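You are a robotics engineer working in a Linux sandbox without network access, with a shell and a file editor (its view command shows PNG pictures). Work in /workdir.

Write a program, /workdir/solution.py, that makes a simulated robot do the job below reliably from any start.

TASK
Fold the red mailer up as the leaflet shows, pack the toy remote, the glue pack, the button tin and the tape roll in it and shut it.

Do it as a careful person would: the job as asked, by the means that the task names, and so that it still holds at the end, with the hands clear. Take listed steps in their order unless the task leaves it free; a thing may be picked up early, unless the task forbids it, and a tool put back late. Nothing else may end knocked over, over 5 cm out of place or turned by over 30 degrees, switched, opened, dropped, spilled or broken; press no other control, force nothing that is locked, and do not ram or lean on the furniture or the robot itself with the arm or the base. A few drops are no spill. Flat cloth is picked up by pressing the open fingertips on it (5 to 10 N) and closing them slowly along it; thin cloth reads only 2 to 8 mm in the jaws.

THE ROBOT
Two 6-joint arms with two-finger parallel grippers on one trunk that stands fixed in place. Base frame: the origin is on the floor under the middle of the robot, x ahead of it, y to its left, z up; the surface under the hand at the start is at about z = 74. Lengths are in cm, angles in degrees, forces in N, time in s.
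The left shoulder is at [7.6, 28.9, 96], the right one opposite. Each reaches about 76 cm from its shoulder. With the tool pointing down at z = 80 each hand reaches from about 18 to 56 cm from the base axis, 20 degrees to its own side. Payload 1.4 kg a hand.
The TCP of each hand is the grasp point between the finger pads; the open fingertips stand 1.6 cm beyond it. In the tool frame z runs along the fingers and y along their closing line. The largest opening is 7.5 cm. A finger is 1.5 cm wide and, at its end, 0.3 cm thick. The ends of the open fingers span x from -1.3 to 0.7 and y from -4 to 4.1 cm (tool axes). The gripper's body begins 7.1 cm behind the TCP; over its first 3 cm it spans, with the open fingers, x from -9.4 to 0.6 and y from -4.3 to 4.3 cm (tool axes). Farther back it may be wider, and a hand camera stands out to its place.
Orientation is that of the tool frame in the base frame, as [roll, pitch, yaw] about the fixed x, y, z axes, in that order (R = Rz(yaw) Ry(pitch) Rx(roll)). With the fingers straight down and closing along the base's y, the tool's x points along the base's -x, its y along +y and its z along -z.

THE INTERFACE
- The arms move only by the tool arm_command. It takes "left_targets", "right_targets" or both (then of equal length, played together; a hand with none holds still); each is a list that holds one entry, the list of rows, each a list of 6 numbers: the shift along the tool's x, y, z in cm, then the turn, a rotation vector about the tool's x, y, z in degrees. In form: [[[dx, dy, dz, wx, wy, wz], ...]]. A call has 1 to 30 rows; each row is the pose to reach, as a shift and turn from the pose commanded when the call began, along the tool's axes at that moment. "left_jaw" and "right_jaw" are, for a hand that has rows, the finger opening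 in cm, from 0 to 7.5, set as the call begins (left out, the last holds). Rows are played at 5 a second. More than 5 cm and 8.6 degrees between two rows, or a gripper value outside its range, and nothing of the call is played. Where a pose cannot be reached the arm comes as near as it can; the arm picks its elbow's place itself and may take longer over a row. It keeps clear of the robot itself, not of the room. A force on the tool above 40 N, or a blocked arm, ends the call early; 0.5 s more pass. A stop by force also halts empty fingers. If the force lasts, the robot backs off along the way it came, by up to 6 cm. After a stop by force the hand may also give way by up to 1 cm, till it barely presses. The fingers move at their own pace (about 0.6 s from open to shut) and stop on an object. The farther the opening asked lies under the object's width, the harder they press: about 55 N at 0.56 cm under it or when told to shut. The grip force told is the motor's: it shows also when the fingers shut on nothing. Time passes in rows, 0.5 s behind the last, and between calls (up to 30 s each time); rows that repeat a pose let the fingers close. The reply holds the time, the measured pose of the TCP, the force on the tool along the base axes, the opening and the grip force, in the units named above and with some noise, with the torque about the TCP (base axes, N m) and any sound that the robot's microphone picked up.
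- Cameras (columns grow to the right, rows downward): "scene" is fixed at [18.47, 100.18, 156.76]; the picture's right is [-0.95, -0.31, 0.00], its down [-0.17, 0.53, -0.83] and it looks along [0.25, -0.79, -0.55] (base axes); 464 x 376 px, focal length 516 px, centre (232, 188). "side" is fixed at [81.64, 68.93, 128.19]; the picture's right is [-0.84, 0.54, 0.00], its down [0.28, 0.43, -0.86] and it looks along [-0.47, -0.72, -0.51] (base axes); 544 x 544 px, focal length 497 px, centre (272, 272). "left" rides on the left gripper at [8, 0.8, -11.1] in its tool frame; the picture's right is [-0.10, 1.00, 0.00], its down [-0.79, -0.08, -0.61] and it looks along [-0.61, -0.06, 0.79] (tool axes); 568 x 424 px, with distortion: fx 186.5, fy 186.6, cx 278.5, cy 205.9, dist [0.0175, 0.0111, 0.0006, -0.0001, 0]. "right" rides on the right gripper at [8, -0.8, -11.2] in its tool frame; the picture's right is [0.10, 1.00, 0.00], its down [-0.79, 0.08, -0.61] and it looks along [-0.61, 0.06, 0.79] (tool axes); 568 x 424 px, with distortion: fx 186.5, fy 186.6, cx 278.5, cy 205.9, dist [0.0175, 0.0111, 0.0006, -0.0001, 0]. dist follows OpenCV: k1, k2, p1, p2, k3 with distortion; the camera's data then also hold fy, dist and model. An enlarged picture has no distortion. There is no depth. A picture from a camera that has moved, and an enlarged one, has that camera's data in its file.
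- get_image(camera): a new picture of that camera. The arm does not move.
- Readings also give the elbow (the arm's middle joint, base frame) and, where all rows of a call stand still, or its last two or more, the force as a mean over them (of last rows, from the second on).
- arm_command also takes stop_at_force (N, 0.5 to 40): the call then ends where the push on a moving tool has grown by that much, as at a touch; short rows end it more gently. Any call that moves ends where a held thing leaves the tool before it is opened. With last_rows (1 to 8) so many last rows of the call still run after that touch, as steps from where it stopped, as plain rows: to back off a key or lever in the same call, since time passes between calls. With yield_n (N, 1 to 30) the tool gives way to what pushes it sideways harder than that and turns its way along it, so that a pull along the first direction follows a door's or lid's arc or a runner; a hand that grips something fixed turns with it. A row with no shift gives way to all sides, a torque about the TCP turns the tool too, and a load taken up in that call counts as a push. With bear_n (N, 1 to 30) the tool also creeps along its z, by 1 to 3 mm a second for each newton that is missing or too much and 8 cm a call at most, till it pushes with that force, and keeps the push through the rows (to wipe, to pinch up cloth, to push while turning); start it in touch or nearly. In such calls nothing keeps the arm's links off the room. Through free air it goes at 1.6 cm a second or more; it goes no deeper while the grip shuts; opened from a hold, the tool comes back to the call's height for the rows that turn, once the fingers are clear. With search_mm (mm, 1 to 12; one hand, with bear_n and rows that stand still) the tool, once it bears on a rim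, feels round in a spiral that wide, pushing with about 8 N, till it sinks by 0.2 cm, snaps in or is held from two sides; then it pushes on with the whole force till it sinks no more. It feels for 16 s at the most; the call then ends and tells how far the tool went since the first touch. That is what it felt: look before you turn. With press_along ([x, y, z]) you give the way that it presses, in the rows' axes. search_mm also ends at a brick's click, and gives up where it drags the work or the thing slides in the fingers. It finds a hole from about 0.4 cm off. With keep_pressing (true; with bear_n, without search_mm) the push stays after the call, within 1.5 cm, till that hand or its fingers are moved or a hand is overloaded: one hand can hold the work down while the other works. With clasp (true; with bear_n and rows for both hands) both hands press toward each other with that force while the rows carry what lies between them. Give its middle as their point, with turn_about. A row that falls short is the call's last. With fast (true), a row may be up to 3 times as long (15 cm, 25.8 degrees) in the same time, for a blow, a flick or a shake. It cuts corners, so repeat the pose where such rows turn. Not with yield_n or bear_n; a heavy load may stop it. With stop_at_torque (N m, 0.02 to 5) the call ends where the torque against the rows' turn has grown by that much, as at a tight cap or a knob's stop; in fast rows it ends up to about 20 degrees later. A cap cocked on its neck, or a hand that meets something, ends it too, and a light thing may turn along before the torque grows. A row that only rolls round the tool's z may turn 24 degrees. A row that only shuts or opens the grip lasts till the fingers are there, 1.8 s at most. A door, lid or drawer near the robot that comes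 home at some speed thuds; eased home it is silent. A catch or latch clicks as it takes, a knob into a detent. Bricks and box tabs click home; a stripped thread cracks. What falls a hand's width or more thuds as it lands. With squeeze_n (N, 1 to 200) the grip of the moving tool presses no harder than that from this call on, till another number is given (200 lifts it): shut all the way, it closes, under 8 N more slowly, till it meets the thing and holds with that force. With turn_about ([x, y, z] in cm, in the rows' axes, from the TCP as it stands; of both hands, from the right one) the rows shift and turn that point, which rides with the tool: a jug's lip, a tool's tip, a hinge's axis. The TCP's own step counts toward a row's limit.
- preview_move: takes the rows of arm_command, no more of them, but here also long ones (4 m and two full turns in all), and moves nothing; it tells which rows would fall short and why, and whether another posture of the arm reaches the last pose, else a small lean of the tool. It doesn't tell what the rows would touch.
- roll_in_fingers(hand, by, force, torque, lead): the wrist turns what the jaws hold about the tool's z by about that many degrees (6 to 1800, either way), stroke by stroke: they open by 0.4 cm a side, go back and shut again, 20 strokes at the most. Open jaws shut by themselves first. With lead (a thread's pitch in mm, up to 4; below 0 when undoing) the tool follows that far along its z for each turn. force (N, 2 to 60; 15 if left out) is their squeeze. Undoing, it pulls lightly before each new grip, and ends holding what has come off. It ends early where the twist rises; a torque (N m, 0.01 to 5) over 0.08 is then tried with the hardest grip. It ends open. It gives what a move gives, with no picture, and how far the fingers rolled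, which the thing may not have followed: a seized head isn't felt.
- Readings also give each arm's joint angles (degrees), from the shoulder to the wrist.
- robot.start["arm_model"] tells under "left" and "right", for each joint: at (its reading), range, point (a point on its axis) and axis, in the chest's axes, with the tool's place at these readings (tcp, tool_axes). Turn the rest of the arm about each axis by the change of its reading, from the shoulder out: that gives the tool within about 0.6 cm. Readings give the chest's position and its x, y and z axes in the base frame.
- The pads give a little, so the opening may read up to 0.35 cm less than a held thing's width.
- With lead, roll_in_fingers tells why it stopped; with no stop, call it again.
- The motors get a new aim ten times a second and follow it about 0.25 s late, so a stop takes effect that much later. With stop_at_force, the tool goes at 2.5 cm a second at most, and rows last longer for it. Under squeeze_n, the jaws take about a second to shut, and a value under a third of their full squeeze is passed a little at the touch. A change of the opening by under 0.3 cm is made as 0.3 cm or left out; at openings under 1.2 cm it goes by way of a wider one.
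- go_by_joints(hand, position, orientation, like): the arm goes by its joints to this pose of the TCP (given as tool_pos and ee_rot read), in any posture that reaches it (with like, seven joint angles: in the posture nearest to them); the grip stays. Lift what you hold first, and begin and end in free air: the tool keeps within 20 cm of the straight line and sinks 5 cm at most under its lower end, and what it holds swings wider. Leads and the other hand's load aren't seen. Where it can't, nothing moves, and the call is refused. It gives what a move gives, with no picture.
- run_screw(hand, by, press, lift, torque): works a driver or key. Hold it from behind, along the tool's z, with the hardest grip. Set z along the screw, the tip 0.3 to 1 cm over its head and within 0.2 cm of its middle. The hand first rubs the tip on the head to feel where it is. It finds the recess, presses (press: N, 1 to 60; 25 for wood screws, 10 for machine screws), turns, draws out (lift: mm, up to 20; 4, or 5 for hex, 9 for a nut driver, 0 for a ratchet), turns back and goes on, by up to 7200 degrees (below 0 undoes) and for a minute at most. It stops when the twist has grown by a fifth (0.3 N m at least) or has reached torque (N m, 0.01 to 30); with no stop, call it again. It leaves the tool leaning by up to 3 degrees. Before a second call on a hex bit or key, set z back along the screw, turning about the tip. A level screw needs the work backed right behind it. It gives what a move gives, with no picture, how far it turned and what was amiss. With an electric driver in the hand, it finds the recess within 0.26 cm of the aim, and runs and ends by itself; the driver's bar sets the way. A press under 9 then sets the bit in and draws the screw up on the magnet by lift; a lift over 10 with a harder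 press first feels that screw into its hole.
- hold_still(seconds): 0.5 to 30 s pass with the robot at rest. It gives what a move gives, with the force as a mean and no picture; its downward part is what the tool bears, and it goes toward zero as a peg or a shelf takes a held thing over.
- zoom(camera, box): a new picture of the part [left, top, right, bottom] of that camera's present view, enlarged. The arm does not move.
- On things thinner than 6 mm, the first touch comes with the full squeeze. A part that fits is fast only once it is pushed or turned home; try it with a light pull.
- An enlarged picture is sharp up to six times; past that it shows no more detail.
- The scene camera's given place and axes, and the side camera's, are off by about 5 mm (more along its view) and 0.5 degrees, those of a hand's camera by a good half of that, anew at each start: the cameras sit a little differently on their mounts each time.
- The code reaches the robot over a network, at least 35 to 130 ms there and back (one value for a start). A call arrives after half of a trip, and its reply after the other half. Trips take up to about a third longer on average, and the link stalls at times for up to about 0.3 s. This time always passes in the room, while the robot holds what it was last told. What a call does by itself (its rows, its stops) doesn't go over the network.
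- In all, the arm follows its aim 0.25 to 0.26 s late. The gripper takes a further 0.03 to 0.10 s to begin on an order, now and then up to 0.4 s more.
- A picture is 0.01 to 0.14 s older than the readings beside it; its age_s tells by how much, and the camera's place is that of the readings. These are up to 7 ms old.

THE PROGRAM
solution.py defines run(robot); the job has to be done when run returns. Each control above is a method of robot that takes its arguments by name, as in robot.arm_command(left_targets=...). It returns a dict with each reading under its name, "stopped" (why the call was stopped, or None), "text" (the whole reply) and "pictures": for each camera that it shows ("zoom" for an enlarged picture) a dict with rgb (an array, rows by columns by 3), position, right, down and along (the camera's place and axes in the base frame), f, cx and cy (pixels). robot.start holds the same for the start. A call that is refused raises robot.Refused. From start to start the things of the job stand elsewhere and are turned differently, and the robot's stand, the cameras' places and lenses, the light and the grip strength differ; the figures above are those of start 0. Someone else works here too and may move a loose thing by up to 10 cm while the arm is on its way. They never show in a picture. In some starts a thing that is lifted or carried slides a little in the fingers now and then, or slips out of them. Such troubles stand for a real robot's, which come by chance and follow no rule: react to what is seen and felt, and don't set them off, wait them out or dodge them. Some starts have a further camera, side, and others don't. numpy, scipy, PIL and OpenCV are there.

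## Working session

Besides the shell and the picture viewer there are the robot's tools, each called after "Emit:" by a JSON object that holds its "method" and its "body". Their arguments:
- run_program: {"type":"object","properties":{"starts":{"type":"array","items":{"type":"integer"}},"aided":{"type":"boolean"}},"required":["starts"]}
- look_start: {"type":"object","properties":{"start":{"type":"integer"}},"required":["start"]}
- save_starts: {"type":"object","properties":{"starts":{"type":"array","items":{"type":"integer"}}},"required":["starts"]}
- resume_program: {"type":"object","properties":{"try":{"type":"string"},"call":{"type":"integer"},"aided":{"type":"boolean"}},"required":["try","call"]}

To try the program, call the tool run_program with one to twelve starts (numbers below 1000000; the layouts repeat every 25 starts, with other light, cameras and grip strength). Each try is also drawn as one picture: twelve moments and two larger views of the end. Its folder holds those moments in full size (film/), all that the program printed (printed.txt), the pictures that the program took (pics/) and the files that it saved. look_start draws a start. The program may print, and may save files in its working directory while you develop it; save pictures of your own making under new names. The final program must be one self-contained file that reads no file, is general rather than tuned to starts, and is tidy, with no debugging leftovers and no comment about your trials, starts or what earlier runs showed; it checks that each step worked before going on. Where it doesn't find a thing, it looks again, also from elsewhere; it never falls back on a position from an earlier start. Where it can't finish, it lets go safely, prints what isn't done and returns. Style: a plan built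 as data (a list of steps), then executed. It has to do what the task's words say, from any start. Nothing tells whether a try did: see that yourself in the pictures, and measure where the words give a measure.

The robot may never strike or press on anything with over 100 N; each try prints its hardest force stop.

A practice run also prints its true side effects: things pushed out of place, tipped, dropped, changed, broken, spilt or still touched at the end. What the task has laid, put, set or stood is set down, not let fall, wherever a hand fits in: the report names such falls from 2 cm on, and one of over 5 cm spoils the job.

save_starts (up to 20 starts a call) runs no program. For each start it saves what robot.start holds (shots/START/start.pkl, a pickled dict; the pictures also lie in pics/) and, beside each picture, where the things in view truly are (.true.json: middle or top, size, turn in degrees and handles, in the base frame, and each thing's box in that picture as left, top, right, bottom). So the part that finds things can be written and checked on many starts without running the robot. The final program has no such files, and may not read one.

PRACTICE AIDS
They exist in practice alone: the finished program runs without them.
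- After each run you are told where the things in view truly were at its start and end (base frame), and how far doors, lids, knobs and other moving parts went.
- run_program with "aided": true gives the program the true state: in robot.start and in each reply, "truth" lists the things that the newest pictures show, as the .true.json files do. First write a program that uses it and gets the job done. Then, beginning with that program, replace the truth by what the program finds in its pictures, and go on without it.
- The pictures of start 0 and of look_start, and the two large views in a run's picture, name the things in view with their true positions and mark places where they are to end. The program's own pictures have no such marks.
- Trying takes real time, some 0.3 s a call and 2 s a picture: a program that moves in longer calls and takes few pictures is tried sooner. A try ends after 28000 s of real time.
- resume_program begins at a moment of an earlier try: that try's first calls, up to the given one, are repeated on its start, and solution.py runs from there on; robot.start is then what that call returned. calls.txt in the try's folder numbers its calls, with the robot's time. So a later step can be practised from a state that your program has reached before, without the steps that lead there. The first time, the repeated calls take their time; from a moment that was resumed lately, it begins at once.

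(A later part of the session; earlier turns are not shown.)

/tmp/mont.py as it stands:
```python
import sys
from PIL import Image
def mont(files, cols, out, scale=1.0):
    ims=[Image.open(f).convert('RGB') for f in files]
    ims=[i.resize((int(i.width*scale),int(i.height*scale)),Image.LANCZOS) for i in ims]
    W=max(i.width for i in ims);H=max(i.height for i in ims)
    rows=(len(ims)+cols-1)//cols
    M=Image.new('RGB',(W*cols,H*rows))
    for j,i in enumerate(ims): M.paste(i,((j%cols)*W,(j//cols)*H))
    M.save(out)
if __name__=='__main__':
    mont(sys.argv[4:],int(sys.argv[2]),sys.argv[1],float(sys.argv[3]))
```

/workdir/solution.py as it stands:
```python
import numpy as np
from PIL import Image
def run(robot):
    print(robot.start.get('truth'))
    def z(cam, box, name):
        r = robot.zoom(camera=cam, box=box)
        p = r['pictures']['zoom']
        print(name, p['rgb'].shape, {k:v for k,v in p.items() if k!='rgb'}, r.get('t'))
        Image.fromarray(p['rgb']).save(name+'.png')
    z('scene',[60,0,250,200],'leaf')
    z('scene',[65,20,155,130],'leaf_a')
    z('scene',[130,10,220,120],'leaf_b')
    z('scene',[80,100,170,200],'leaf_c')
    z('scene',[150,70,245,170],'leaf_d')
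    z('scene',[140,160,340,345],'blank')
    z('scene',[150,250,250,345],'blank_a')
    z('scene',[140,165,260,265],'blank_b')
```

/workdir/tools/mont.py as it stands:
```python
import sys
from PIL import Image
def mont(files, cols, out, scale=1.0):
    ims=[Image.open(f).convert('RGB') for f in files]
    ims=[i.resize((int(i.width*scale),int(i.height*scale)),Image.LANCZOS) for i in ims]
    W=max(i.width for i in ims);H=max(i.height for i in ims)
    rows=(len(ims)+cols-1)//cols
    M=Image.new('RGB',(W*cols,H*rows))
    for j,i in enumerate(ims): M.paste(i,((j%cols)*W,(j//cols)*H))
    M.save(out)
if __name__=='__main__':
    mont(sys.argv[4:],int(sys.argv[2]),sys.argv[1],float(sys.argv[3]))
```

View /tmp/a.png

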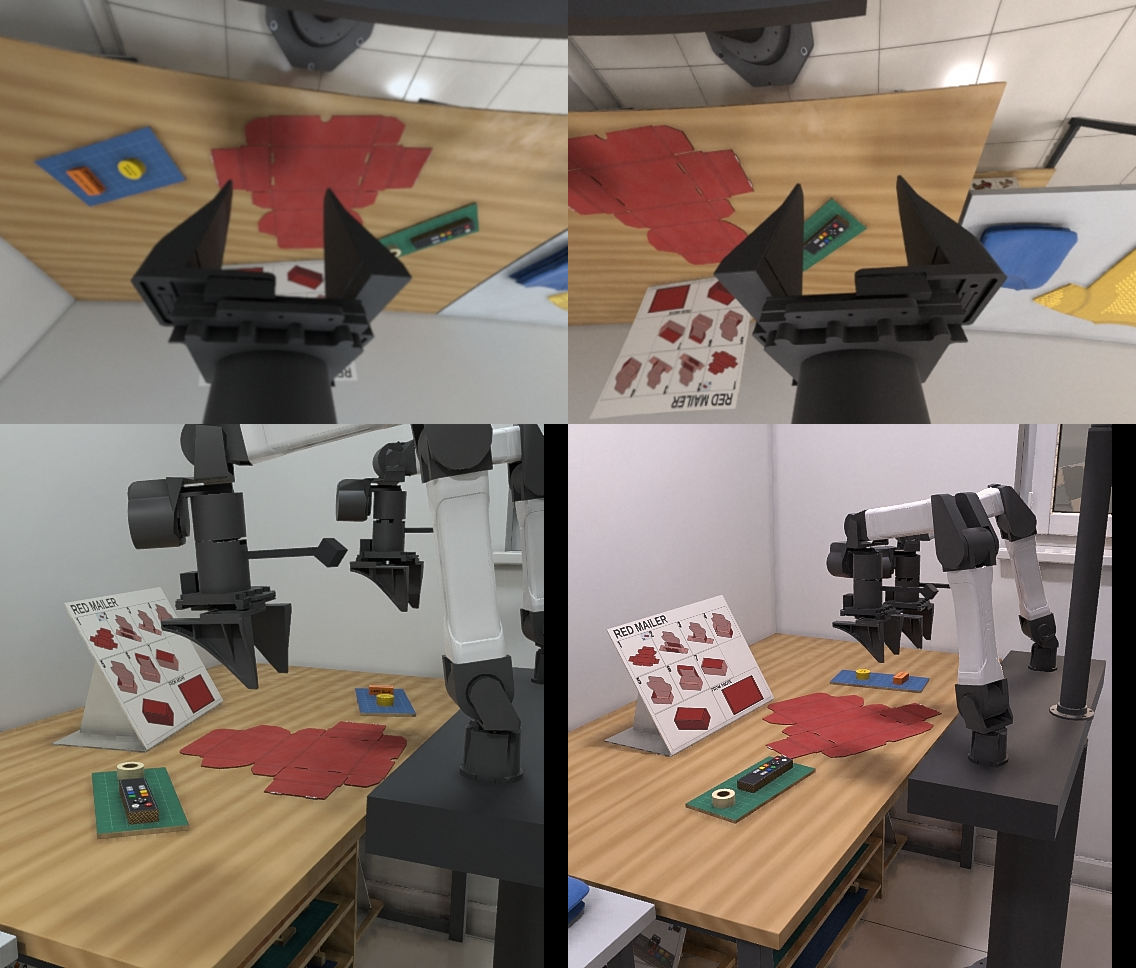

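```bash
mkdir -p /workdir/dev; cd /workdir/dev; cat > lib0.py <<'EOF'
import numpy as np, cv2, pickle, math
from scipy.spatial.transform import Rotation as Rot
from PIL import Image
np.set_printoptions(precision=2, suppress=True, linewidth=200)

def unit(v):
    v = np.asarray(v, float); return v / np.linalg.norm(v)
def rot(axis, deg):
    return Rot.from_rotvec(unit(axis) * math.radians(deg)).as_matrix()
def pose(p, R=np.eye(3)):
    T = np.eye(4); T[:3, :3] = R; T[:3, 3] = p; return T
def inv(T):
    return pose(-T[:3, :3].T @ T[:3, 3], T[:3, :3].T)
def at(T, p):
    return np.asarray(p, float) @ T[:3, :3].T + T[:3, 3]
def rotvec(R):
    return np.degrees(Rot.from_matrix(R).as_rotvec())
def aim(z, x):
    z = unit(z); x = unit(np.asarray(x, float) - z * np.dot(z, x))
    return np.column_stack([x, np.cross(z, x), z])
def read_pose(r, side):
    return pose(r[side + '_tool_pos'], Rot.from_euler('xyz', r[side + '_ee_rot'], degrees=True).as_matrix())
def blend(A, B, s):
    return pose(A[:3, 3] + s * (B[:3, 3] - A[:3, 3]), A[:3, :3] @ Rot.from_rotvec(s * Rot.from_matrix(A[:3, :3].T @ B[:3, :3]).as_rotvec()).as_matrix())
def gap(A, B):
    return np.linalg.norm(A[:3, 3] - B[:3, 3]), np.linalg.norm(rotvec(A[:3, :3].T @ B[:3, :3]))
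DOWN = np.diag([-1., 1., -1.])

class Kin:
    def __init__(self, start, side):
        m = start['arm_model'][side]; k = [0, 1, 3, 4, 5, 6]
        c = np.array(start['chest position'])
        self.q0 = np.array(m['at'])[k]; self.range = np.array(m['range'])[k]
        self.point = np.array(m['point'])[k] + c
        self.axis = np.array([unit(m['axis'][i]) for i in k])
        u, _, v = np.linalg.svd(np.array(m['tool_axes']).T)
        self.tool = pose(np.array(m['tcp']) + c, u @ v)
    def fk(self, q):
        T = np.eye(4); pts = []; axs = []
        for a, p, d in zip(self.axis, self.point, np.radians(q - self.q0)):
            pts.append(at(T, p)); axs.append(T[:3, :3] @ a)
            R = cv2.Rodrigues(a * d)[0]
            T = T @ pose(p - R @ p, R)
        return T @ self.tool, np.array(pts), np.array(axs)
    def ik(self, T, q, it=40):
        q = np.array(q, float)
        for _ in range(it):
            F, pts, axs = self.fk(q)
            e = np.r_[T[:3, 3] - F[:3, 3], 15 * cv2.Rodrigues(T[:3, :3] @ F[:3, :3].T)[0].ravel()]
            if np.abs(e).max() < 0.02: break
            J = np.vstack([np.cross(axs, F[:3, 3] - pts).T, 15 * axs.T])
            d = np.degrees(np.linalg.solve(J.T @ J + 0.5 * np.eye(6), J.T @ e))
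            q = np.clip(q + d * min(1, 25 / (np.abs(d).max() + 1e-9)), self.range[:, 0], self.range[:, 1])
        return q, float(np.linalg.norm(e))
EOF
cat > e1.py <<'EOF'
def run(robot):
    r = robot.start
    cmd = {s: read_pose(r, s) for s in ('left', 'right')}
    for s in cmd: cmd[s][:3,:3] = DOWN
    def go(side, T, jaw=None, **kw):
        A = cmd[side]; d, a = gap(A, T); n = max(1, int(np.ceil(max(d / 3, a / 7))))
        rows = []
        for i in range(1, n + 1):
            D = inv(A) @ blend(A, T, i / n); rows.append([*D[:3, 3], *rotvec(D[:3, :3])])
        rows = np.array(rows).tolist()
        if jaw is not None: kw[side + '_jaw'] = jaw
        r = robot.arm_command(**{side + '_targets': [rows]}, **kw)
        cmd[side] = T
        M = read_pose(r, side)
        print('err', M[:3, 3] - T[:3, 3], rotvec(M[:3, :3] @ T[:3, :3].T), r[side+'_force'], r[side+'_joint angles'], list(r['pictures']), r['stopped'])
        return r
    cam = r['pictures']['side']
    def zoomat(name, p, size, camname='side'):
        c = robot.start['pictures'][camname]; d = p - c['position']
        z = d @ c['along']; u = c['cx'] + c['f'] * (d @ c['right']) / z; v = c['cy'] + c['f'] * (d @ c['down']) / z
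        h = size * c['f'] / z / 2
        rr = robot.zoom(camera=camname, box=[int(u - h), int(v - h), int(u + h), int(v + h)])
        pickle.dump({k:v for k,v in rr.items()}, open(name + '.pkl', 'wb'))
        Image.fromarray(rr['pictures']['zoom']['rgb']).save(name + '.png')
    p = np.array([40., 42., 104.])
    los = p - cam['position']; los = unit(los)
    for k, (ang, jaw) in enumerate([(0, 7.5), (90, 7.5), (90, 0), (45, 0), (0, 0)]):
        y = unit([-los[0], -los[1], 0]); R = rot([0, 0, 1], ang) @ aim([0, 0, -1], np.cross(y, [0, 0, -1]))
        r = go('left', pose(p, R), jaw)
        if k == 0: print(r['text']); print(r.keys())
        r = robot.hold_still(seconds=0.6)
        pickle.dump(r, open(f'r{k}.pkl', 'wb'))
        zoomat(f'g{k}', p + [0, 0, 10], 32)
        zoomat(f't{k}', p + [0, 0, 2], 15)
EOF
cat lib0.py e1.py > ../solution.py
```

```text
(no output)
```

Emit:
{"method": "run_program", "body": {"starts": [1]}}

```text
start 1: the program crashed; ended at 3 s after 3 calls; force stops 0; side effects: none; picture: runs/004_start1/film.png
truly, at the start (base frame, cm): red mailer middle [39.1, -5.5, 74.1], turned -84.0 degrees; toy remote middle [54.0, 32.5, 75.7], turned 133.0 degrees; red mailer inside top [39.5, -5.5, 74.3], turned -84.0 degrees; glue pack middle [46.4, -54.8, 75.8], turned -165.0 degrees; button tin middle [42.2, -44.6, 75.8], turned -157.0 degrees; tape roll middle [62.5, 22.7, 75.7], turned -139.0 degrees; red mailer right front ear middle [32.4, -19.2, 74.1], turned to -0.0 degrees (shut 90.0, open 0.0); red mailer front wall middle [30.8, -6.4, 74.1], turned to -0.0 degrees (shut 90.0, open 0.0); red mailer right outer wall middle [40.6, -19.2, 74.1], turned to -0.0 degrees (shut 90.0, open 0.0); red mailer right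 wall top middle [40.9, -22.4, 74.1], turned to 0.0 degrees (shut 90.0, open 0.0); red mailer right inner wall middle [41.3, -25.6, 74.1], turned to 0.0 degrees (shut 90.0, open 0.0); red mailer right back ear middle [48.6, -17.4, 74.1], turned to 0.0 degrees (shut 90.0, open 0.0); red mailer back wall middle [47.3, -4.6, 74.1], turned to -0.0 degrees (shut 90.0, open 0.0); red mailer left front ear middle [29.5, 6.4, 74.1], turned to -0.0 degrees (shut 90.0, open 0.0); red mailer left outer wall middle [37.5, 8.2, 74.1], turned to -0.0 degrees (shut 90.0, open 0.0); red mailer left inner wall middle [36.8, 14.5, 74.1], turned to 0.0 degrees (shut 90.0, open 0.0)
truly, at the end (base frame, cm): red mailer middle [39.1, -5.5, 74.1], turned -84.0 degrees; toy remote middle [54.0, 32.5, 75.7], turned 133.0 degrees; red mailer inside top [39.5, -5.5, 74.3], turned -84.0 degrees; glue pack middle [46.4, -54.8, 75.8], turned -165.0 degrees; button tin middle [42.2, -44.6, 75.8], turned -157.0 degrees; tape roll middle [62.5, 22.7, 75.7], turned -139.0 degrees; red mailer right front ear middle [32.4, -19.2, 74.1], turned to -0.0 degrees (shut 90.0, open 0.0); red mailer front wall middle [30.8, -6.4, 74.1], turned to -0.0 degrees (shut 90.0, open 0.0); red mailer right outer wall middle [40.6, -19.2, 74.1], turned to -0.0 degrees (shut 90.0, open 0.0); red mailer right wall top middle [40.9, -22.4, 74.1], turned to 0.0 degrees (shut 90.0, open 0.0); red mailer right inner wall middle [41.3, -25.6, 74.1], turned to 0.0 degrees (shut 90.0, open 0.0); red mailer right back ear middle [48.6, -17.4, 74.1], turned to 0.0 degrees (shut 90.0, open 0.0); red mailer back wall middle [47.3, -4.6, 74.1], turned to -0.0 degrees (shut 90.0, open 0.0); red mailer left front ear middle [29.5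, 6.4, 74.1], turned to -0.0 degrees (shut 90.0, open 0.0); goods board middle [56.6, 29.5, 74.4], turned 41.0 degrees; red mailer left outer wall middle [37.5, 8.2, 74.1], turned to -0.0 degrees (shut 90.0, open 0.0)
truly, parts that move: red mailer right front ear turns from 90 (shut) to 0 (open) degrees: -0 at the start, -0 to -0 on the way, -0 at the end; red mailer front wall turns from 90 (shut) to 0 (open) degrees: -0 at the start, -0 to -0 on the way, -0 at the end; red mailer right outer wall turns from 90 (shut) to 0 (open) degrees: -0 at the start, -0 to -0 on the way, -0 at the end; red mailer right wall top turns from 90 (shut) to 0 (open) degrees: 0 at the start, 0 to 0 on the way, 0 at the end; red mailer right inner wall turns from 90 (shut) to 0 (open) degrees: 0 at the start, 0 to 0 on the way, 0 at the end; red mailer right back ear turns from 90 (shut) to 0 (open) degrees: 0 at the start, 0 to 0 on the way, 0 at the end; red mailer back wall turns from 90 (shut) to 0 (open) degrees: -0 at the start, -0 to -0 on the way, -0 at the end; red mailer left front ear turns from 90 (shut) to 0 (open) degrees: -0 at the start, -0 to -0 on the way, -0 at the end
err [-4.34  0.25 -2.67] [  1.03  -0.71 -12.97] [-6.4, -1.1, -4.4] [-21.9, 20.4, 0.0, 72.6, 85.8, 90.5, -1.7] [] None
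t: 1.5
left_tool_pos: [35.66, 42.25, 101.33]
left_ee_rot: [179.4, 1.1, -159.8]
left_force: [-6.4, -1.1, -4.4]
left_moment: [0.05, -0.13, -0.02]
left_gripper_width: 7.49
left_finger_force: 0.0
left_joint angles: [-21.9, 20.4, 0.0, 72.6, 85.8, 90.5, -1.7]
left_elbow: [16.4, 34.18, 120.7]
left hand out of reach, approached as far as the arm can: row 4 (row 4: joint 4 at its end (1 is at the shoulder); short by 2.8 cm and 7.0 degrees)
right_tool_pos: [29.25, -15.93, 100.97]
right_ee_rot: [179.5, -0.4, -179.7]
right_force: [-0.2, -0.4, 0.9]
right_moment: [-0.01, 0.03, -0.01]
right_gripper_width: 7.49
right_finger_force: 0.1
right_joint angles: [26.7, 8.8, 0.0, 88.4, 82.9, 89.4, 26.4]
right_elbow: [11.39, -27.3, 122.1]
left joints allow a turn about the tool's z of: [120.0, -120.0]
chest position: [0.01, -0.0, 95.99]
chest axes: [[1.0, 0.0, 0.0], [0.0, 1.0, 0.0], [0.0, 0.0, 1.0]]
dict_keys(['stopped', 'text', 't', 'left_tool_pos', 'left_ee_rot', 'left_force', 'left_moment', 'left_gripper_width', 'left_finger_force', 'left_joint angles', 'left_elbow', 'left hand out of reach, approached as far as the arm can', 'right_tool_pos', 'right_ee_rot', 'right_force', 'right_moment', 'right_gripper_width', 'right_finger_force', 'right_joint angles', 'right_elbow', "left joints allow a turn about the tool's z of", 'chest position', 'chest axes', 'pictures'])
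Traceback (most recent call last):
  File "solution.py", line 87, in run
    zoomat(f'g{k}', p + [0, 0, 10], 32)
    ~~~~~~^^^^^^^^^^^^^^^^^^^^^^^^^^^^^
  File "solution.py", line 76, in zoomat
    rr = robot.zoom(camera=camname, box=[int(u - h), int(v - h), int(u + h), int(v + h)])
Refused: -44 is not a number from 0 to 544
```

```bash
cd /workdir/dev; sed -i 's/p = np.array(\[40., 42., 104.\])/p = np.array([40., 40., 90.])/; s/print(r\[.text.\]); print(r.keys())/pass/' e1.py
python3 - <<'EOF'
s=open('/workdir/dev/e1.py').read()
s=s.replace("        r = robot.hold_still(seconds=0.6)\n","        r = robot.hold_still(seconds=0.6); print('   still', read_pose(r,'left')[:3,3]-p, rotvec(read_pose(r,'left')[:3,:3]@R.T), r['left_force'])\n")
open('/workdir/dev/e1.py','w').write(s)
EOF
cat lib0.py e1.py > ../solution.py
```

```text
(no output)
```

Emit:
{"method": "run_program", "body": {"starts": [1], "aided": true}}

```text
start 1: the program ran to its end; ended at 19 s after 20 calls; force stops 0; side effects: none; picture: runs/005_start1/film.png
truly, at the start (base frame, cm): red mailer middle [39.1, -5.5, 74.1], turned -84.0 degrees; toy remote middle [54.0, 32.5, 75.7], turned 133.0 degrees; red mailer inside top [39.5, -5.5, 74.3], turned -84.0 degrees; glue pack middle [46.4, -54.8, 75.8], turned -165.0 degrees; button tin middle [42.2, -44.6, 75.8], turned -157.0 degrees; tape roll middle [62.5, 22.7, 75.7], turned -139.0 degrees; red mailer right front ear middle [32.4, -19.2, 74.1], turned to -0.0 degrees (shut 90.0, open 0.0); red mailer front wall middle [30.8, -6.4, 74.1], turned to -0.0 degrees (shut 90.0, open 0.0); red mailer right outer wall middle [40.6, -19.2, 74.1], turned to -0.0 degrees (shut 90.0, open 0.0); red mailer right wall top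 middle [40.9, -22.4, 74.1], turned to 0.0 degrees (shut 90.0, open 0.0); red mailer right inner wall middle [41.3, -25.6, 74.1], turned to 0.0 degrees (shut 90.0, open 0.0); red mailer right back ear middle [48.6, -17.4, 74.1], turned to 0.0 degrees (shut 90.0, open 0.0); red mailer back wall middle [47.3, -4.6, 74.1], turned to -0.0 degrees (shut 90.0, open 0.0); red mailer left front ear middle [29.5, 6.4, 74.1], turned to -0.0 degrees (shut 90.0, open 0.0); red mailer left outer wall middle [37.5, 8.2, 74.1], turned to -0.0 degrees (shut 90.0, open 0.0); red mailer left inner wall middle [36.8, 14.5, 74.1], turned to 0.0 degrees (shut 90.0, open 0.0)
truly, at the end (base frame, cm): red mailer middle [39.1, -5.5, 74.1], turned -84.0 degrees; toy remote middle [54.0, 32.5, 75.7], turned 133.0 degrees; red mailer inside top [39.5, -5.5, 74.3], turned -84.0 degrees; glue pack middle [46.4, -54.8, 75.8], turned -165.0 degrees; button tin middle [42.2, -44.6, 75.8], turned -157.0 degrees; tape roll middle [62.5, 22.7, 75.7], turned -139.0 degrees; goods board middle [56.6, 29.5, 74.4], turned 41.0 degrees; red mailer right front ear middle [32.4, -19.2, 74.1], turned to -0.0 degrees (shut 90.0, open 0.0); red mailer front wall middle [30.8, -6.4, 74.1], turned to -0.0 degrees (shut 90.0, open 0.0); red mailer right outer wall middle [40.6, -19.2, 74.1], turned to -0.0 degrees (shut 90.0, open 0.0); red mailer right wall top middle [40.9, -22.4, 74.1], turned to 0.0 degrees (shut 90.0, open 0.0); red mailer left inner wall middle [36.8, 14.5, 74.1], turned to 0.0 degrees (shut 90.0, open 0.0); red mailer right inner wall middle [41.3, -25.6, 74.1], turned to 0.0 degrees (shut 90.0, open 0.0); red mailer left wall top middle [37.2, 11.4, 74.1], turned to 0.0 degrees (shut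 90.0, open 0.0); red mailer right back ear middle [48.6, -17.4, 74.1], turned to 0.0 degrees (shut 90.0, open 0.0); red mailer back wall middle [47.3, -4.6, 74.1], turned to -0.0 degrees (shut 90.0, open 0.0)
truly, parts that move: red mailer right front ear turns from 90 (shut) to 0 (open) degrees: -0 at the start, -0 to -0 on the way, -0 at the end; red mailer front wall turns from 90 (shut) to 0 (open) degrees: -0 at the start, -0 to -0 on the way, -0 at the end; red mailer right outer wall turns from 90 (shut) to 0 (open) degrees: -0 at the start, -0 to -0 on the way, -0 at the end; red mailer right wall top turns from 90 (shut) to 0 (open) degrees: 0 at the start, 0 to 0 on the way, 0 at the end; red mailer right inner wall turns from 90 (shut) to 0 (open) degrees: 0 at the start, 0 to 0 on the way, 0 at the end; red mailer right back ear turns from 90 (shut) to 0 (open) degrees: 0 at the start, 0 to 0 on the way, 0 at the end; red mailer back wall turns from 90 (shut) to 0 (open) degrees: -0 at the start, -0 to -0 on the way, -0 at the end; red mailer left front ear turns from 90 (shut) to 0 (open) degrees: -0 at the start, -0 to -0 on the way, -0 at the end
err [-0.48  0.06 -0.12] [ 0.01  1.3  -0.58] [-6.9, -0.9, -1.8] [-18.2, 29.6, 0.0, 85.8, 65.7, 90.4, 13.7] [] None
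   still [-0.23  0.04  0.01] [0.13 0.91 0.33] [-5.3, -0.5, -0.8]
err [-0.43 -0.08 -0.74] [-0.53  2.38 -1.45] [5.8, 1.4, 0.1] [-23.4, 20.1, 0.0, 100.9, 61.4, 90.5, 97.7] [] None
   still [-0.24  0.01 -0.72] [-0.4   2.12  0.14] [4.8, 2.4, 0.1]
err [-0.26  0.03 -0.73] [-0.4   2.12  0.14] [4.6, 1.7, -0.2] [-23.4, 20.0, 0.0, 100.9, 61.1, 90.5, 99.2] [] None
   still [-0.27  0.03 -0.73] [-0.4   2.12  0.14] [4.5, 0.7, -1.0]
err [-0.17  0.2   0.  ] [0.39 0.43 2.73] [-4.9, -1.6, -0.7] [-22.6, 24.9, 0.0, 92.4, 62.9, 90.5, 57.7] [] None
   still [-0.36  0.18 -0.02] [0.24 0.66 1.53] [-5.5, -2.2, 0.3]
err [-0.16  0.19  0.17] [0.36 0.36 2.03] [-7.4, -1.6, -0.7] [-18.5, 29.2, 0.0, 85.6, 65.4, 90.5, 16.0] [] None
   still [-0.14  0.24  0.17] [0.28 0.66 1.43] [-4.6, -2.1, -0.7]
```

```bash
cd /workdir/runs/005_start1; python3 ../../tools/mont.py /tmp/a.png 3 1.0 g0.png g1.png g2.png t0.png t1.png t2.png g3.png t3.png t4.png
```

```text
(no output)
```

View /tmp/a.png

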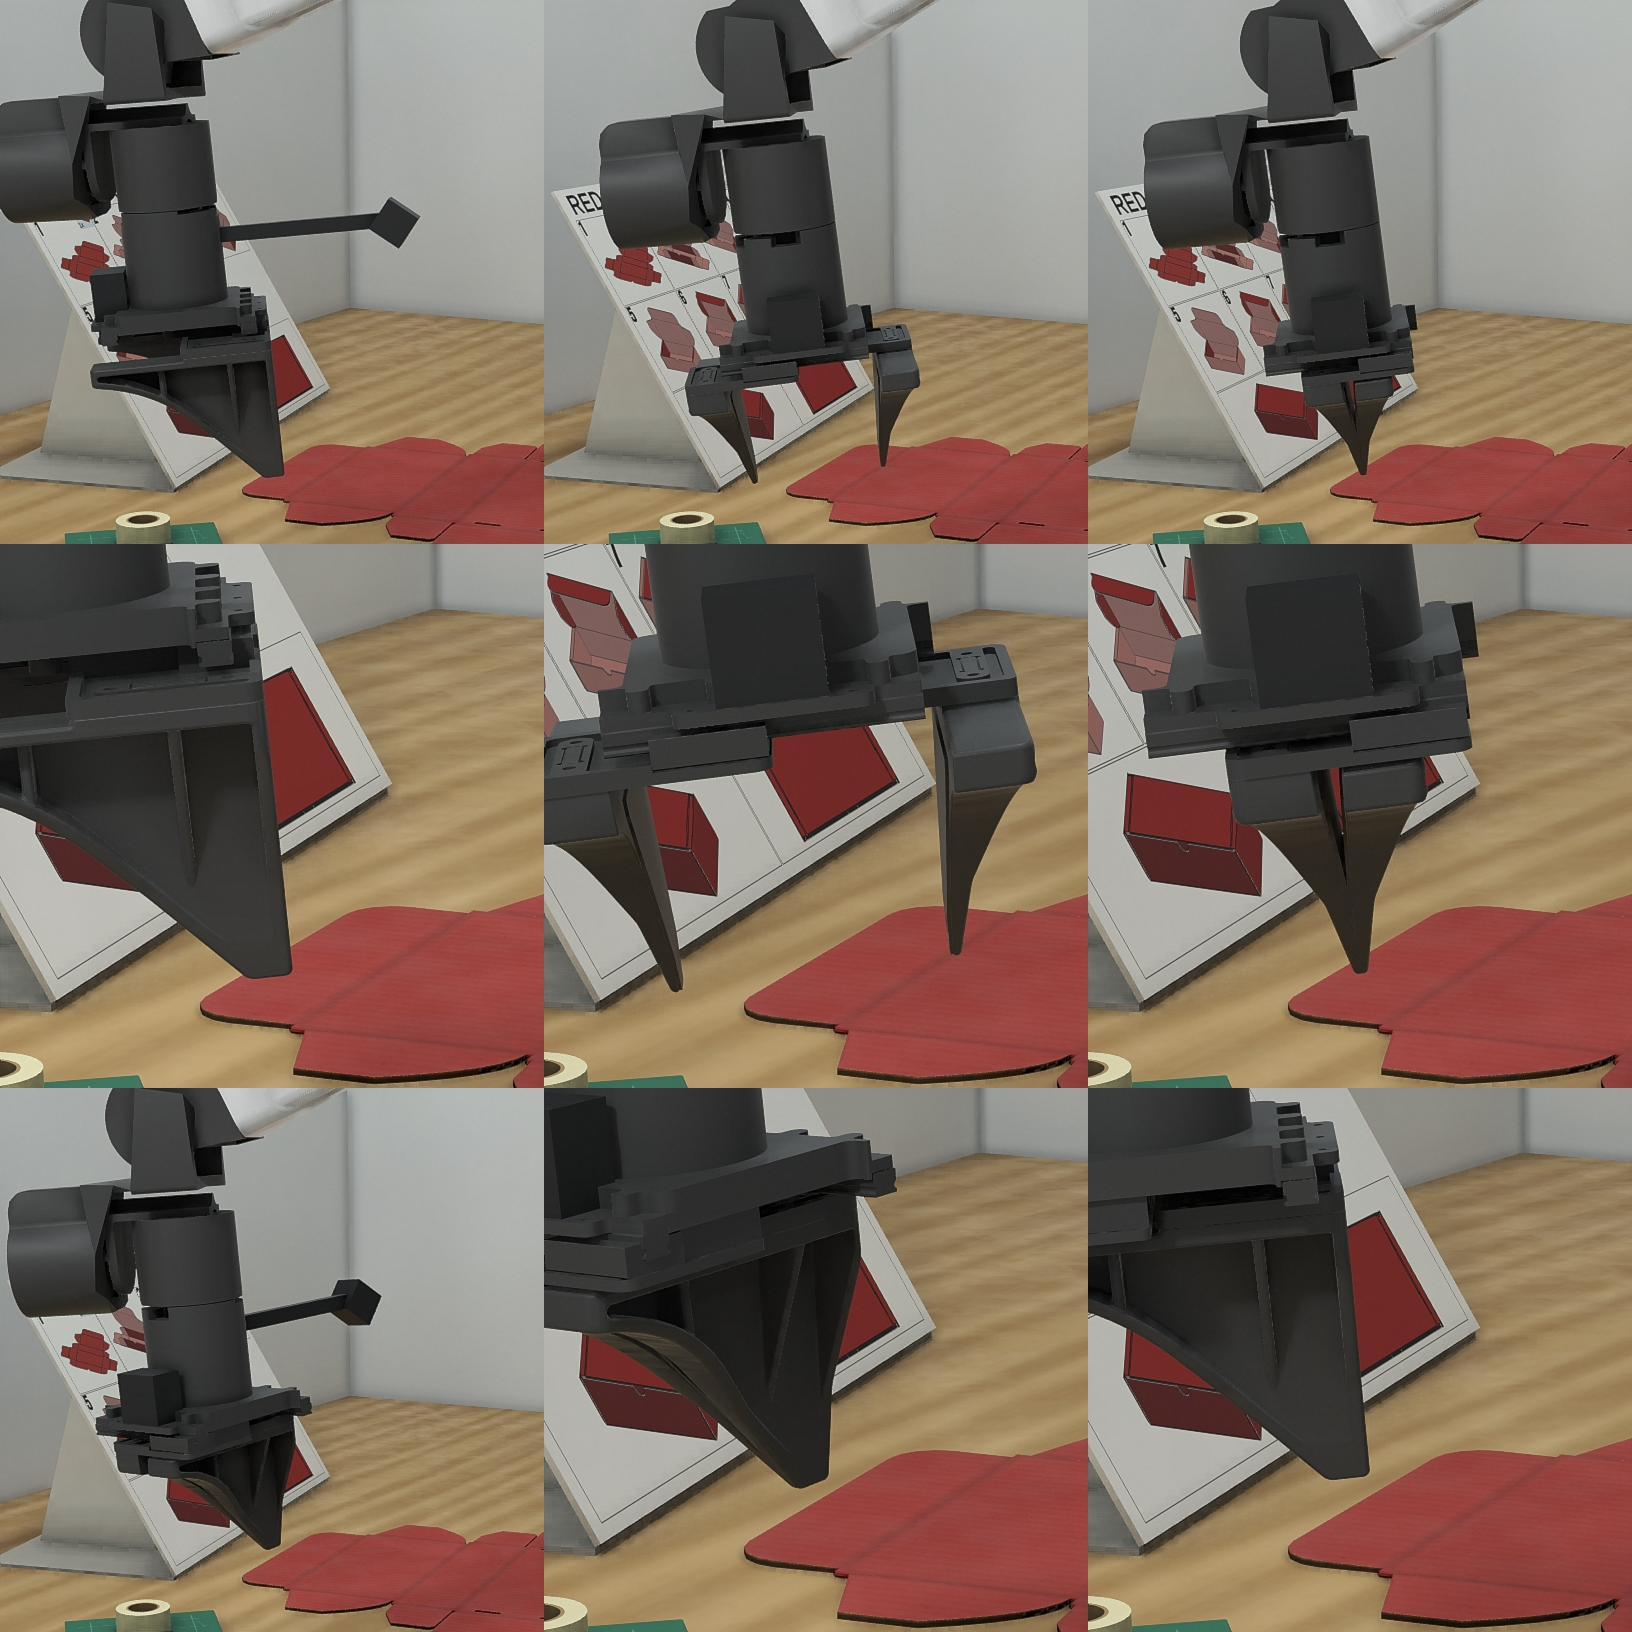

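```bash
cd /workdir/dev; cat > rect.py <<'EOF'
from lib0 import *
import json
def load(path):
    c=json.load(open(path+'.json')); c['rgb']=np.array(Image.open(path+'.png').convert('RGB')); return c
def campose(c):
    u,_,v=np.linalg.svd(np.column_stack([c['right'],c['down'],c['along']])); return pose(c['position'],u@v)
def proj(c,T,P):
    q=at(inv(T),P); x=q[...,0]/q[...,2]; y=q[...,1]/q[...,2]
    if 'dist' in c:
        k1,k2,p1,p2,k3=c['dist']; r=x*x+y*y; g=1+k1*r+k2*r*r+k3*r**3
        x,y=x*g+2*p1*x*y+p2*(r+2*x*x),y*g+p1*(r+2*y*y)+2*p2*x*y
    return np.stack([c['cx']+c['f']*x,c['cy']+c.get('fy',c['f'])*y],-1)
def rectify(c,T,M,u0,u1,v0,v1,s,z=0.3):
    U,V=np.meshgrid(np.arange(u0,u1,s),np.arange(v1,v0,-s))
    px=proj(c,T,at(M,np.stack([U,V,0*U+z],-1))).astype(np.float32)-0.5
    return cv2.remap(c['rgb'],px[...,0],px[...,1],cv2.INTER_CUBIC)
def grid(im,u0,u1,v0,v1,s,step=2):
    im=im.copy()
    for u in np.arange(np.ceil(u0/step)*step,u1,step):
        for v in np.arange(np.ceil(v0/step)*step,v1,step):
            cv2.drawMarker(im,(int(round((u-u0)/s)),int(round((v1-v)/s))),(0,255,255),cv2.MARKER_CROSS,5,1)
        cv2.putText(im,'%d'%u,(int((u-u0)/s)-5,12),0,0.4,(0,0,0),1)
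    for v in np.arange(np.ceil(v0/step)*step,v1,step): cv2.putText(im,'%d'%v,(0,int((v1-v)/s)+4),0,0.4,(0,0,0),1)
    return im
if __name__=='__main__':
    M=pose([39.1,-5.5,74.0],rot([0,0,1],-83.7))
    c=load('../runs/003_start1/pics/006_zoom'); T=campose(c)
    # refine the camera by a few hand-picked pairs later
    b=(-26,26,-14,29,0.04)
    Image.fromarray(grid(rectify(c,T,M,*b),*b)).save('/tmp/a.png')
EOF
python3 rect.py
```

```text
(no output)
```

View /tmp/a.png

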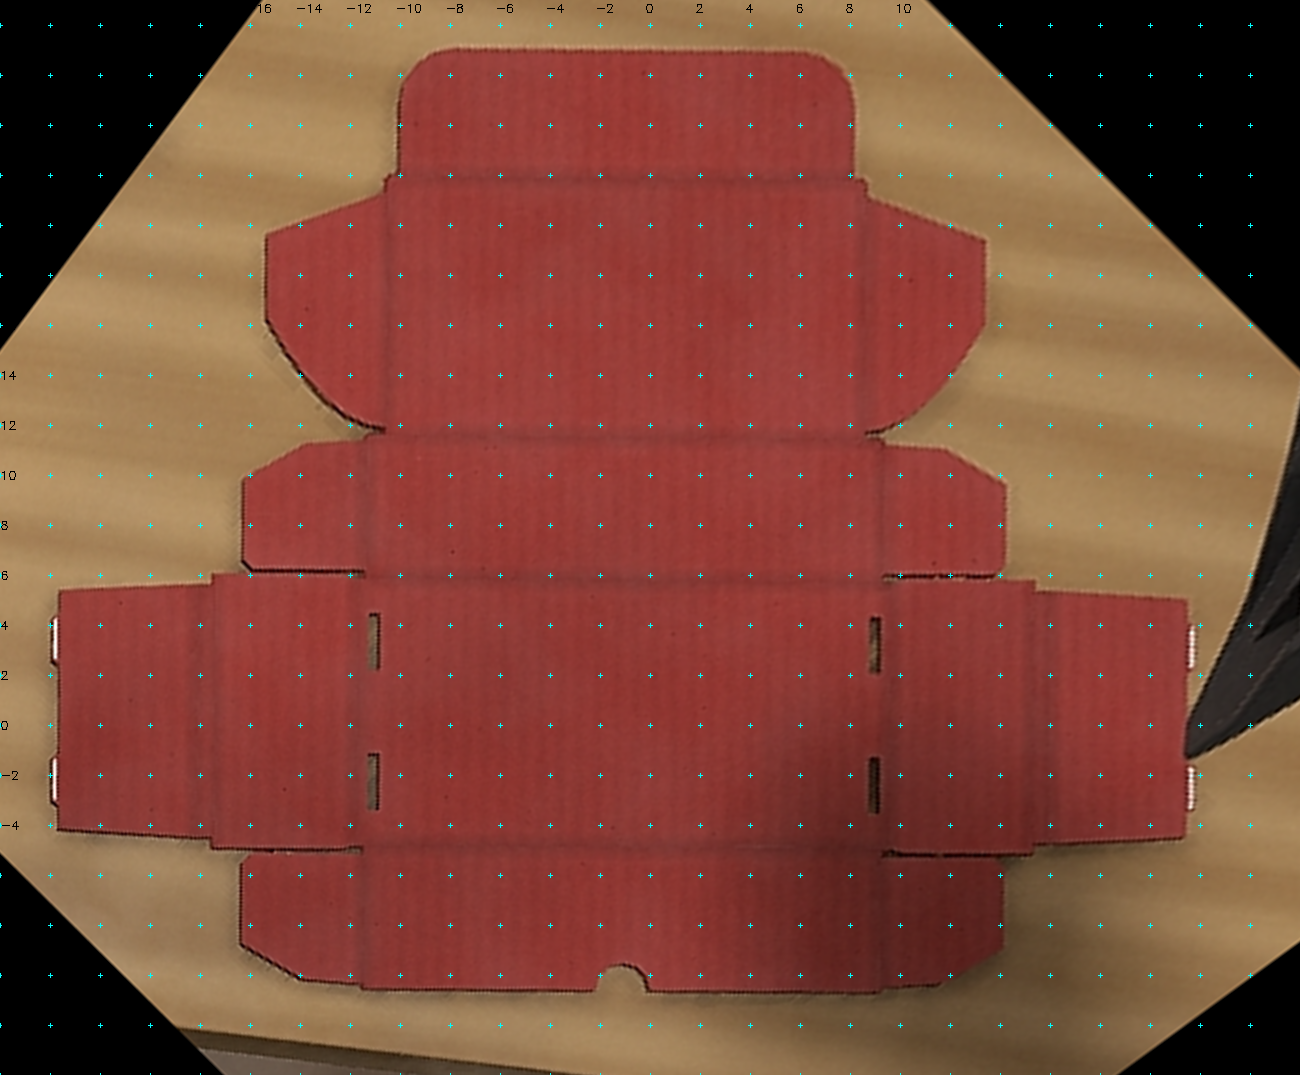

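```bash
cd /workdir/dev; cat > e2.py <<'EOF'
class Arms:
    def __init__(s, robot):
        s.robot = robot; s.r = robot.start
        s.cmd = {k: read_pose(s.r, k) for k in ('left', 'right')}
        for k in s.cmd: s.cmd[k][:3, :3] = DOWN
        s.kin = {k: Kin(robot.start, k) for k in s.cmd}
    def q(s, k): return np.array(s.r[k + '_joint angles'])[[0, 1, 3, 4, 5, 6]]
    def go(s, step=3., turn=7., hold=0, **kw):
        paths = {k: kw.pop(k) for k in ('left', 'right') if k in kw}
        paths = {k: [s.cmd[k]] + (list(v) if isinstance(v, list) else [v]) for k, v in paths.items()}
        L = max(len(v) for v in paths.values())
        for v in paths.values(): v += [v[-1]] * (L - len(v))
        dense = {k: [] for k in paths}
        for i in range(L - 1):
            n = max(1, max(int(np.ceil(max(g[0] / step, g[1] / turn))) for g in [gap(v[i], v[i + 1]) for v in paths.values()]))
            for k, v in paths.items(): dense[k] += [blend(v[i], v[i + 1], (j + 1) / n) for j in range(n)]
        for v in dense.values(): v += [v[-1]] * hold
        N = len(next(iter(dense.values())))
        for a in range(0, N, 30):
            args = dict(kw)
            for k, v in dense.items():
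                args[k + '_targets'] = [[[float(x) for x in (*D[:3, 3], *rotvec(D[:3, :3]))] for D in (inv(s.cmd[k]) @ T for T in v[a:a + 30])]]
            s.r = s.robot.arm_command(**args)
            for k, v in dense.items(): s.cmd[k] = v[a:a + 30][-1]
            for line in s.r['text'].split('\n'):
                if 'out of reach' in line or 'stop' in line: print('  !!', line)
            if s.r['stopped']: break
        return s.r
def run(robot):
    A = Arms(robot); rng = np.random.default_rng(int(abs(robot.start['left_tool_pos'][0]) * 100))
    m = [t for t in robot.start['truth'] if t['name'] == 'red mailer'][0]
    log = []
    for side, other, sg in (('right', 'left', 1), ('left', 'right', -1)):
        A.go(**{other: pose([30, sg * 45, 95], DOWN)})
        n = 0
        while n < 22:
            p = np.array(m['centre']) + [rng.uniform(-10, 10), -sg * rng.uniform(-8, 18), rng.uniform(10, 17)]
            R = rot([*rng.normal(size=2), 0], rng.uniform(0, 40)) @ rot([0, 0, 1], rng.uniform(-110, 110)) @ DOWN
            T = pose(p, R); q = A.q(side); ok = True
            camp = at(T, [8, 0, -11.1]); look = R @ [-.61, 0, .79]
            if look @ unit(np.array(m['centre']) + [5, 0, 0] - camp) < 0.75 or camp[0] < 22 or at(T, [-4.4, 0, -20])[0] > 52: continue
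            for t in np.linspace(0, 1, 8):
                q, e = A.kin[side].ik(blend(A.cmd[side], T, t), q)
                if e > 0.1 or np.min(np.abs(A.kin[side].range.T - q)) < 2 and t > 0.2: ok = False; break
            if not ok: continue
            A.go(**{side: T}, hold=3)
            r = robot.get_image(camera=side); n += 1
            log.append(dict(side=side, cmd=T, r=r, ra=A.r))
        A.go(**{side: pose([30, -sg * 30, 95], DOWN)})
    pickle.dump(dict(log=log, start=robot.start), open('cal.pkl', 'wb'))
    print(log[0]['r'].keys())
EOF
cat lib0.py e2.py > ../solution.py
```

```text
(no output)
```

Emit:
{"method": "run_program", "body": {"starts": [9], "aided": true}}

```text
start 9: the program ran to its end; ended at 164 s after 92 calls; force stops 0; side effects: none; picture: runs/006_start9/film.png
truly, at the start (base frame, cm): red mailer middle [42.2, 4.6, 74.1], turned -92.0 degrees; toy remote middle [46.3, 36.3, 75.7], turned -5.0 degrees; red mailer inside top [42.6, 4.6, 74.3], turned -92.0 degrees; glue pack middle [49.2, -38.2, 75.8], turned -130.0 degrees; button tin middle [39.8, -32.4, 75.8], turned -122.0 degrees; tape roll middle [33.4, 37.8, 75.7], turned 83.0 degrees; red mailer right front ear middle [33.6, -8.0, 74.1], turned to -0.0 degrees (shut 90.0, open 0.0); red mailer right wall top middle [41.7, -12.4, 74.1], turned to 0.0 degrees (shut 90.0, open 0.0); red mailer right outer wall middle [41.8, -9.2, 74.1], turned to -0.0 degrees (shut 90.0, open 0.0); red mailer right inner wall middle [41.5, -15.6, 74.1], turned to 0.0 degrees (shut 90.0, open 0.0); red mailer left front ear middle [34.5, 17.7, 74.1], turned to -0.0 degrees (shut 90.0, open 0.0); red mailer front wall middle [34.0, 4.9, 74.1], turned to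 -0.0 degrees (shut 90.0, open 0.0); red mailer right back ear middle [50.0, -8.6, 74.1], turned to 0.0 degrees (shut 90.0, open 0.0); red mailer left outer wall middle [42.7, 18.3, 74.1], turned to -0.0 degrees (shut 90.0, open 0.0); red mailer left wall top middle [42.8, 21.6, 74.1], turned to 0.0 degrees (shut 90.0, open 0.0); red mailer left inner wall middle [42.9, 24.7, 74.1], turned to 0.0 degrees (shut 90.0, open 0.0)
truly, at the end (base frame, cm): red mailer middle [42.2, 4.6, 74.1], turned -92.0 degrees; toy remote middle [46.3, 36.3, 75.7], turned -5.0 degrees; red mailer inside top [42.6, 4.6, 74.3], turned -92.0 degrees; glue pack middle [49.2, -38.2, 75.8], turned -130.0 degrees; button tin middle [39.8, -32.4, 75.8], turned -122.0 degrees; tape roll middle [33.4, 37.8, 75.7], turned 83.0 degrees; red mailer left front ear middle [34.5, 17.7, 74.1], turned to -0.0 degrees (shut 90.0, open 0.0); goods board middle [42.3, 36.8, 74.4], turned -97.0 degrees; red mailer left inner wall middle [42.9, 24.7, 74.1], turned to 0.0 degrees (shut 90.0, open 0.0); red mailer left wall top middle [42.8, 21.6, 74.1], turned to 0.0 degrees (shut 90.0, open 0.0); red mailer left outer wall middle [42.7, 18.3, 74.1], turned to -0.0 degrees (shut 90.0, open 0.0); goods board middle [44.1, -35.0, 74.4], turned -122.0 degrees; red mailer left back ear middle [50.8, 17.2, 74.1], turned to 0.0 degrees (shut 90.0, open 0.0); red mailer front wall middle [34.0, 4.9, 74.1], turned to -0.0 degrees (shut 90.0, open 0.0); red mailer right inner wall middle [41.5, -15.6, 74.1], turned to 0.0 degrees (shut 90.0, open 0.0); red mailer left lid wing middle [59.1, 15.8, 74.1], turned to 0.0 degrees (shut 90.0, open 0.0)
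truly, parts that move: red mailer right front ear turns from 90 (shut) to 0 (open) degrees: -0 at the start, -0 to -0 on the way, -0 at the end; red mailer right wall top turns from 90 (shut) to 0 (open) degrees: 0 at the start, 0 to 0 on the way, 0 at the end; red mailer right outer wall turns from 90 (shut) to 0 (open) degrees: -0 at the start, -0 to -0 on the way, -0 at the end; red mailer right inner wall turns from 90 (shut) to 0 (open) degrees: 0 at the start, 0 to 0 on the way, 0 at the end; red mailer left front ear turns from 90 (shut) to 0 (open) degrees: -0 at the start, -0 to -0 on the way, -0 at the end; red mailer front wall turns from 90 (shut) to 0 (open) degrees: -0 at the start, -0 to -0 on the way, -0 at the end; red mailer right back ear turns from 90 (shut) to 0 (open) degrees: 0 at the start, 0 to 0 on the way, 0 at the end; red mailer left outer wall turns from 90 (shut) to 0 (open) degrees: -0 at the start, -0 to -0 on the way, -0 at the end
dict_keys(['stopped', 'text', 'taken', 'truth', 'pictures'])
```

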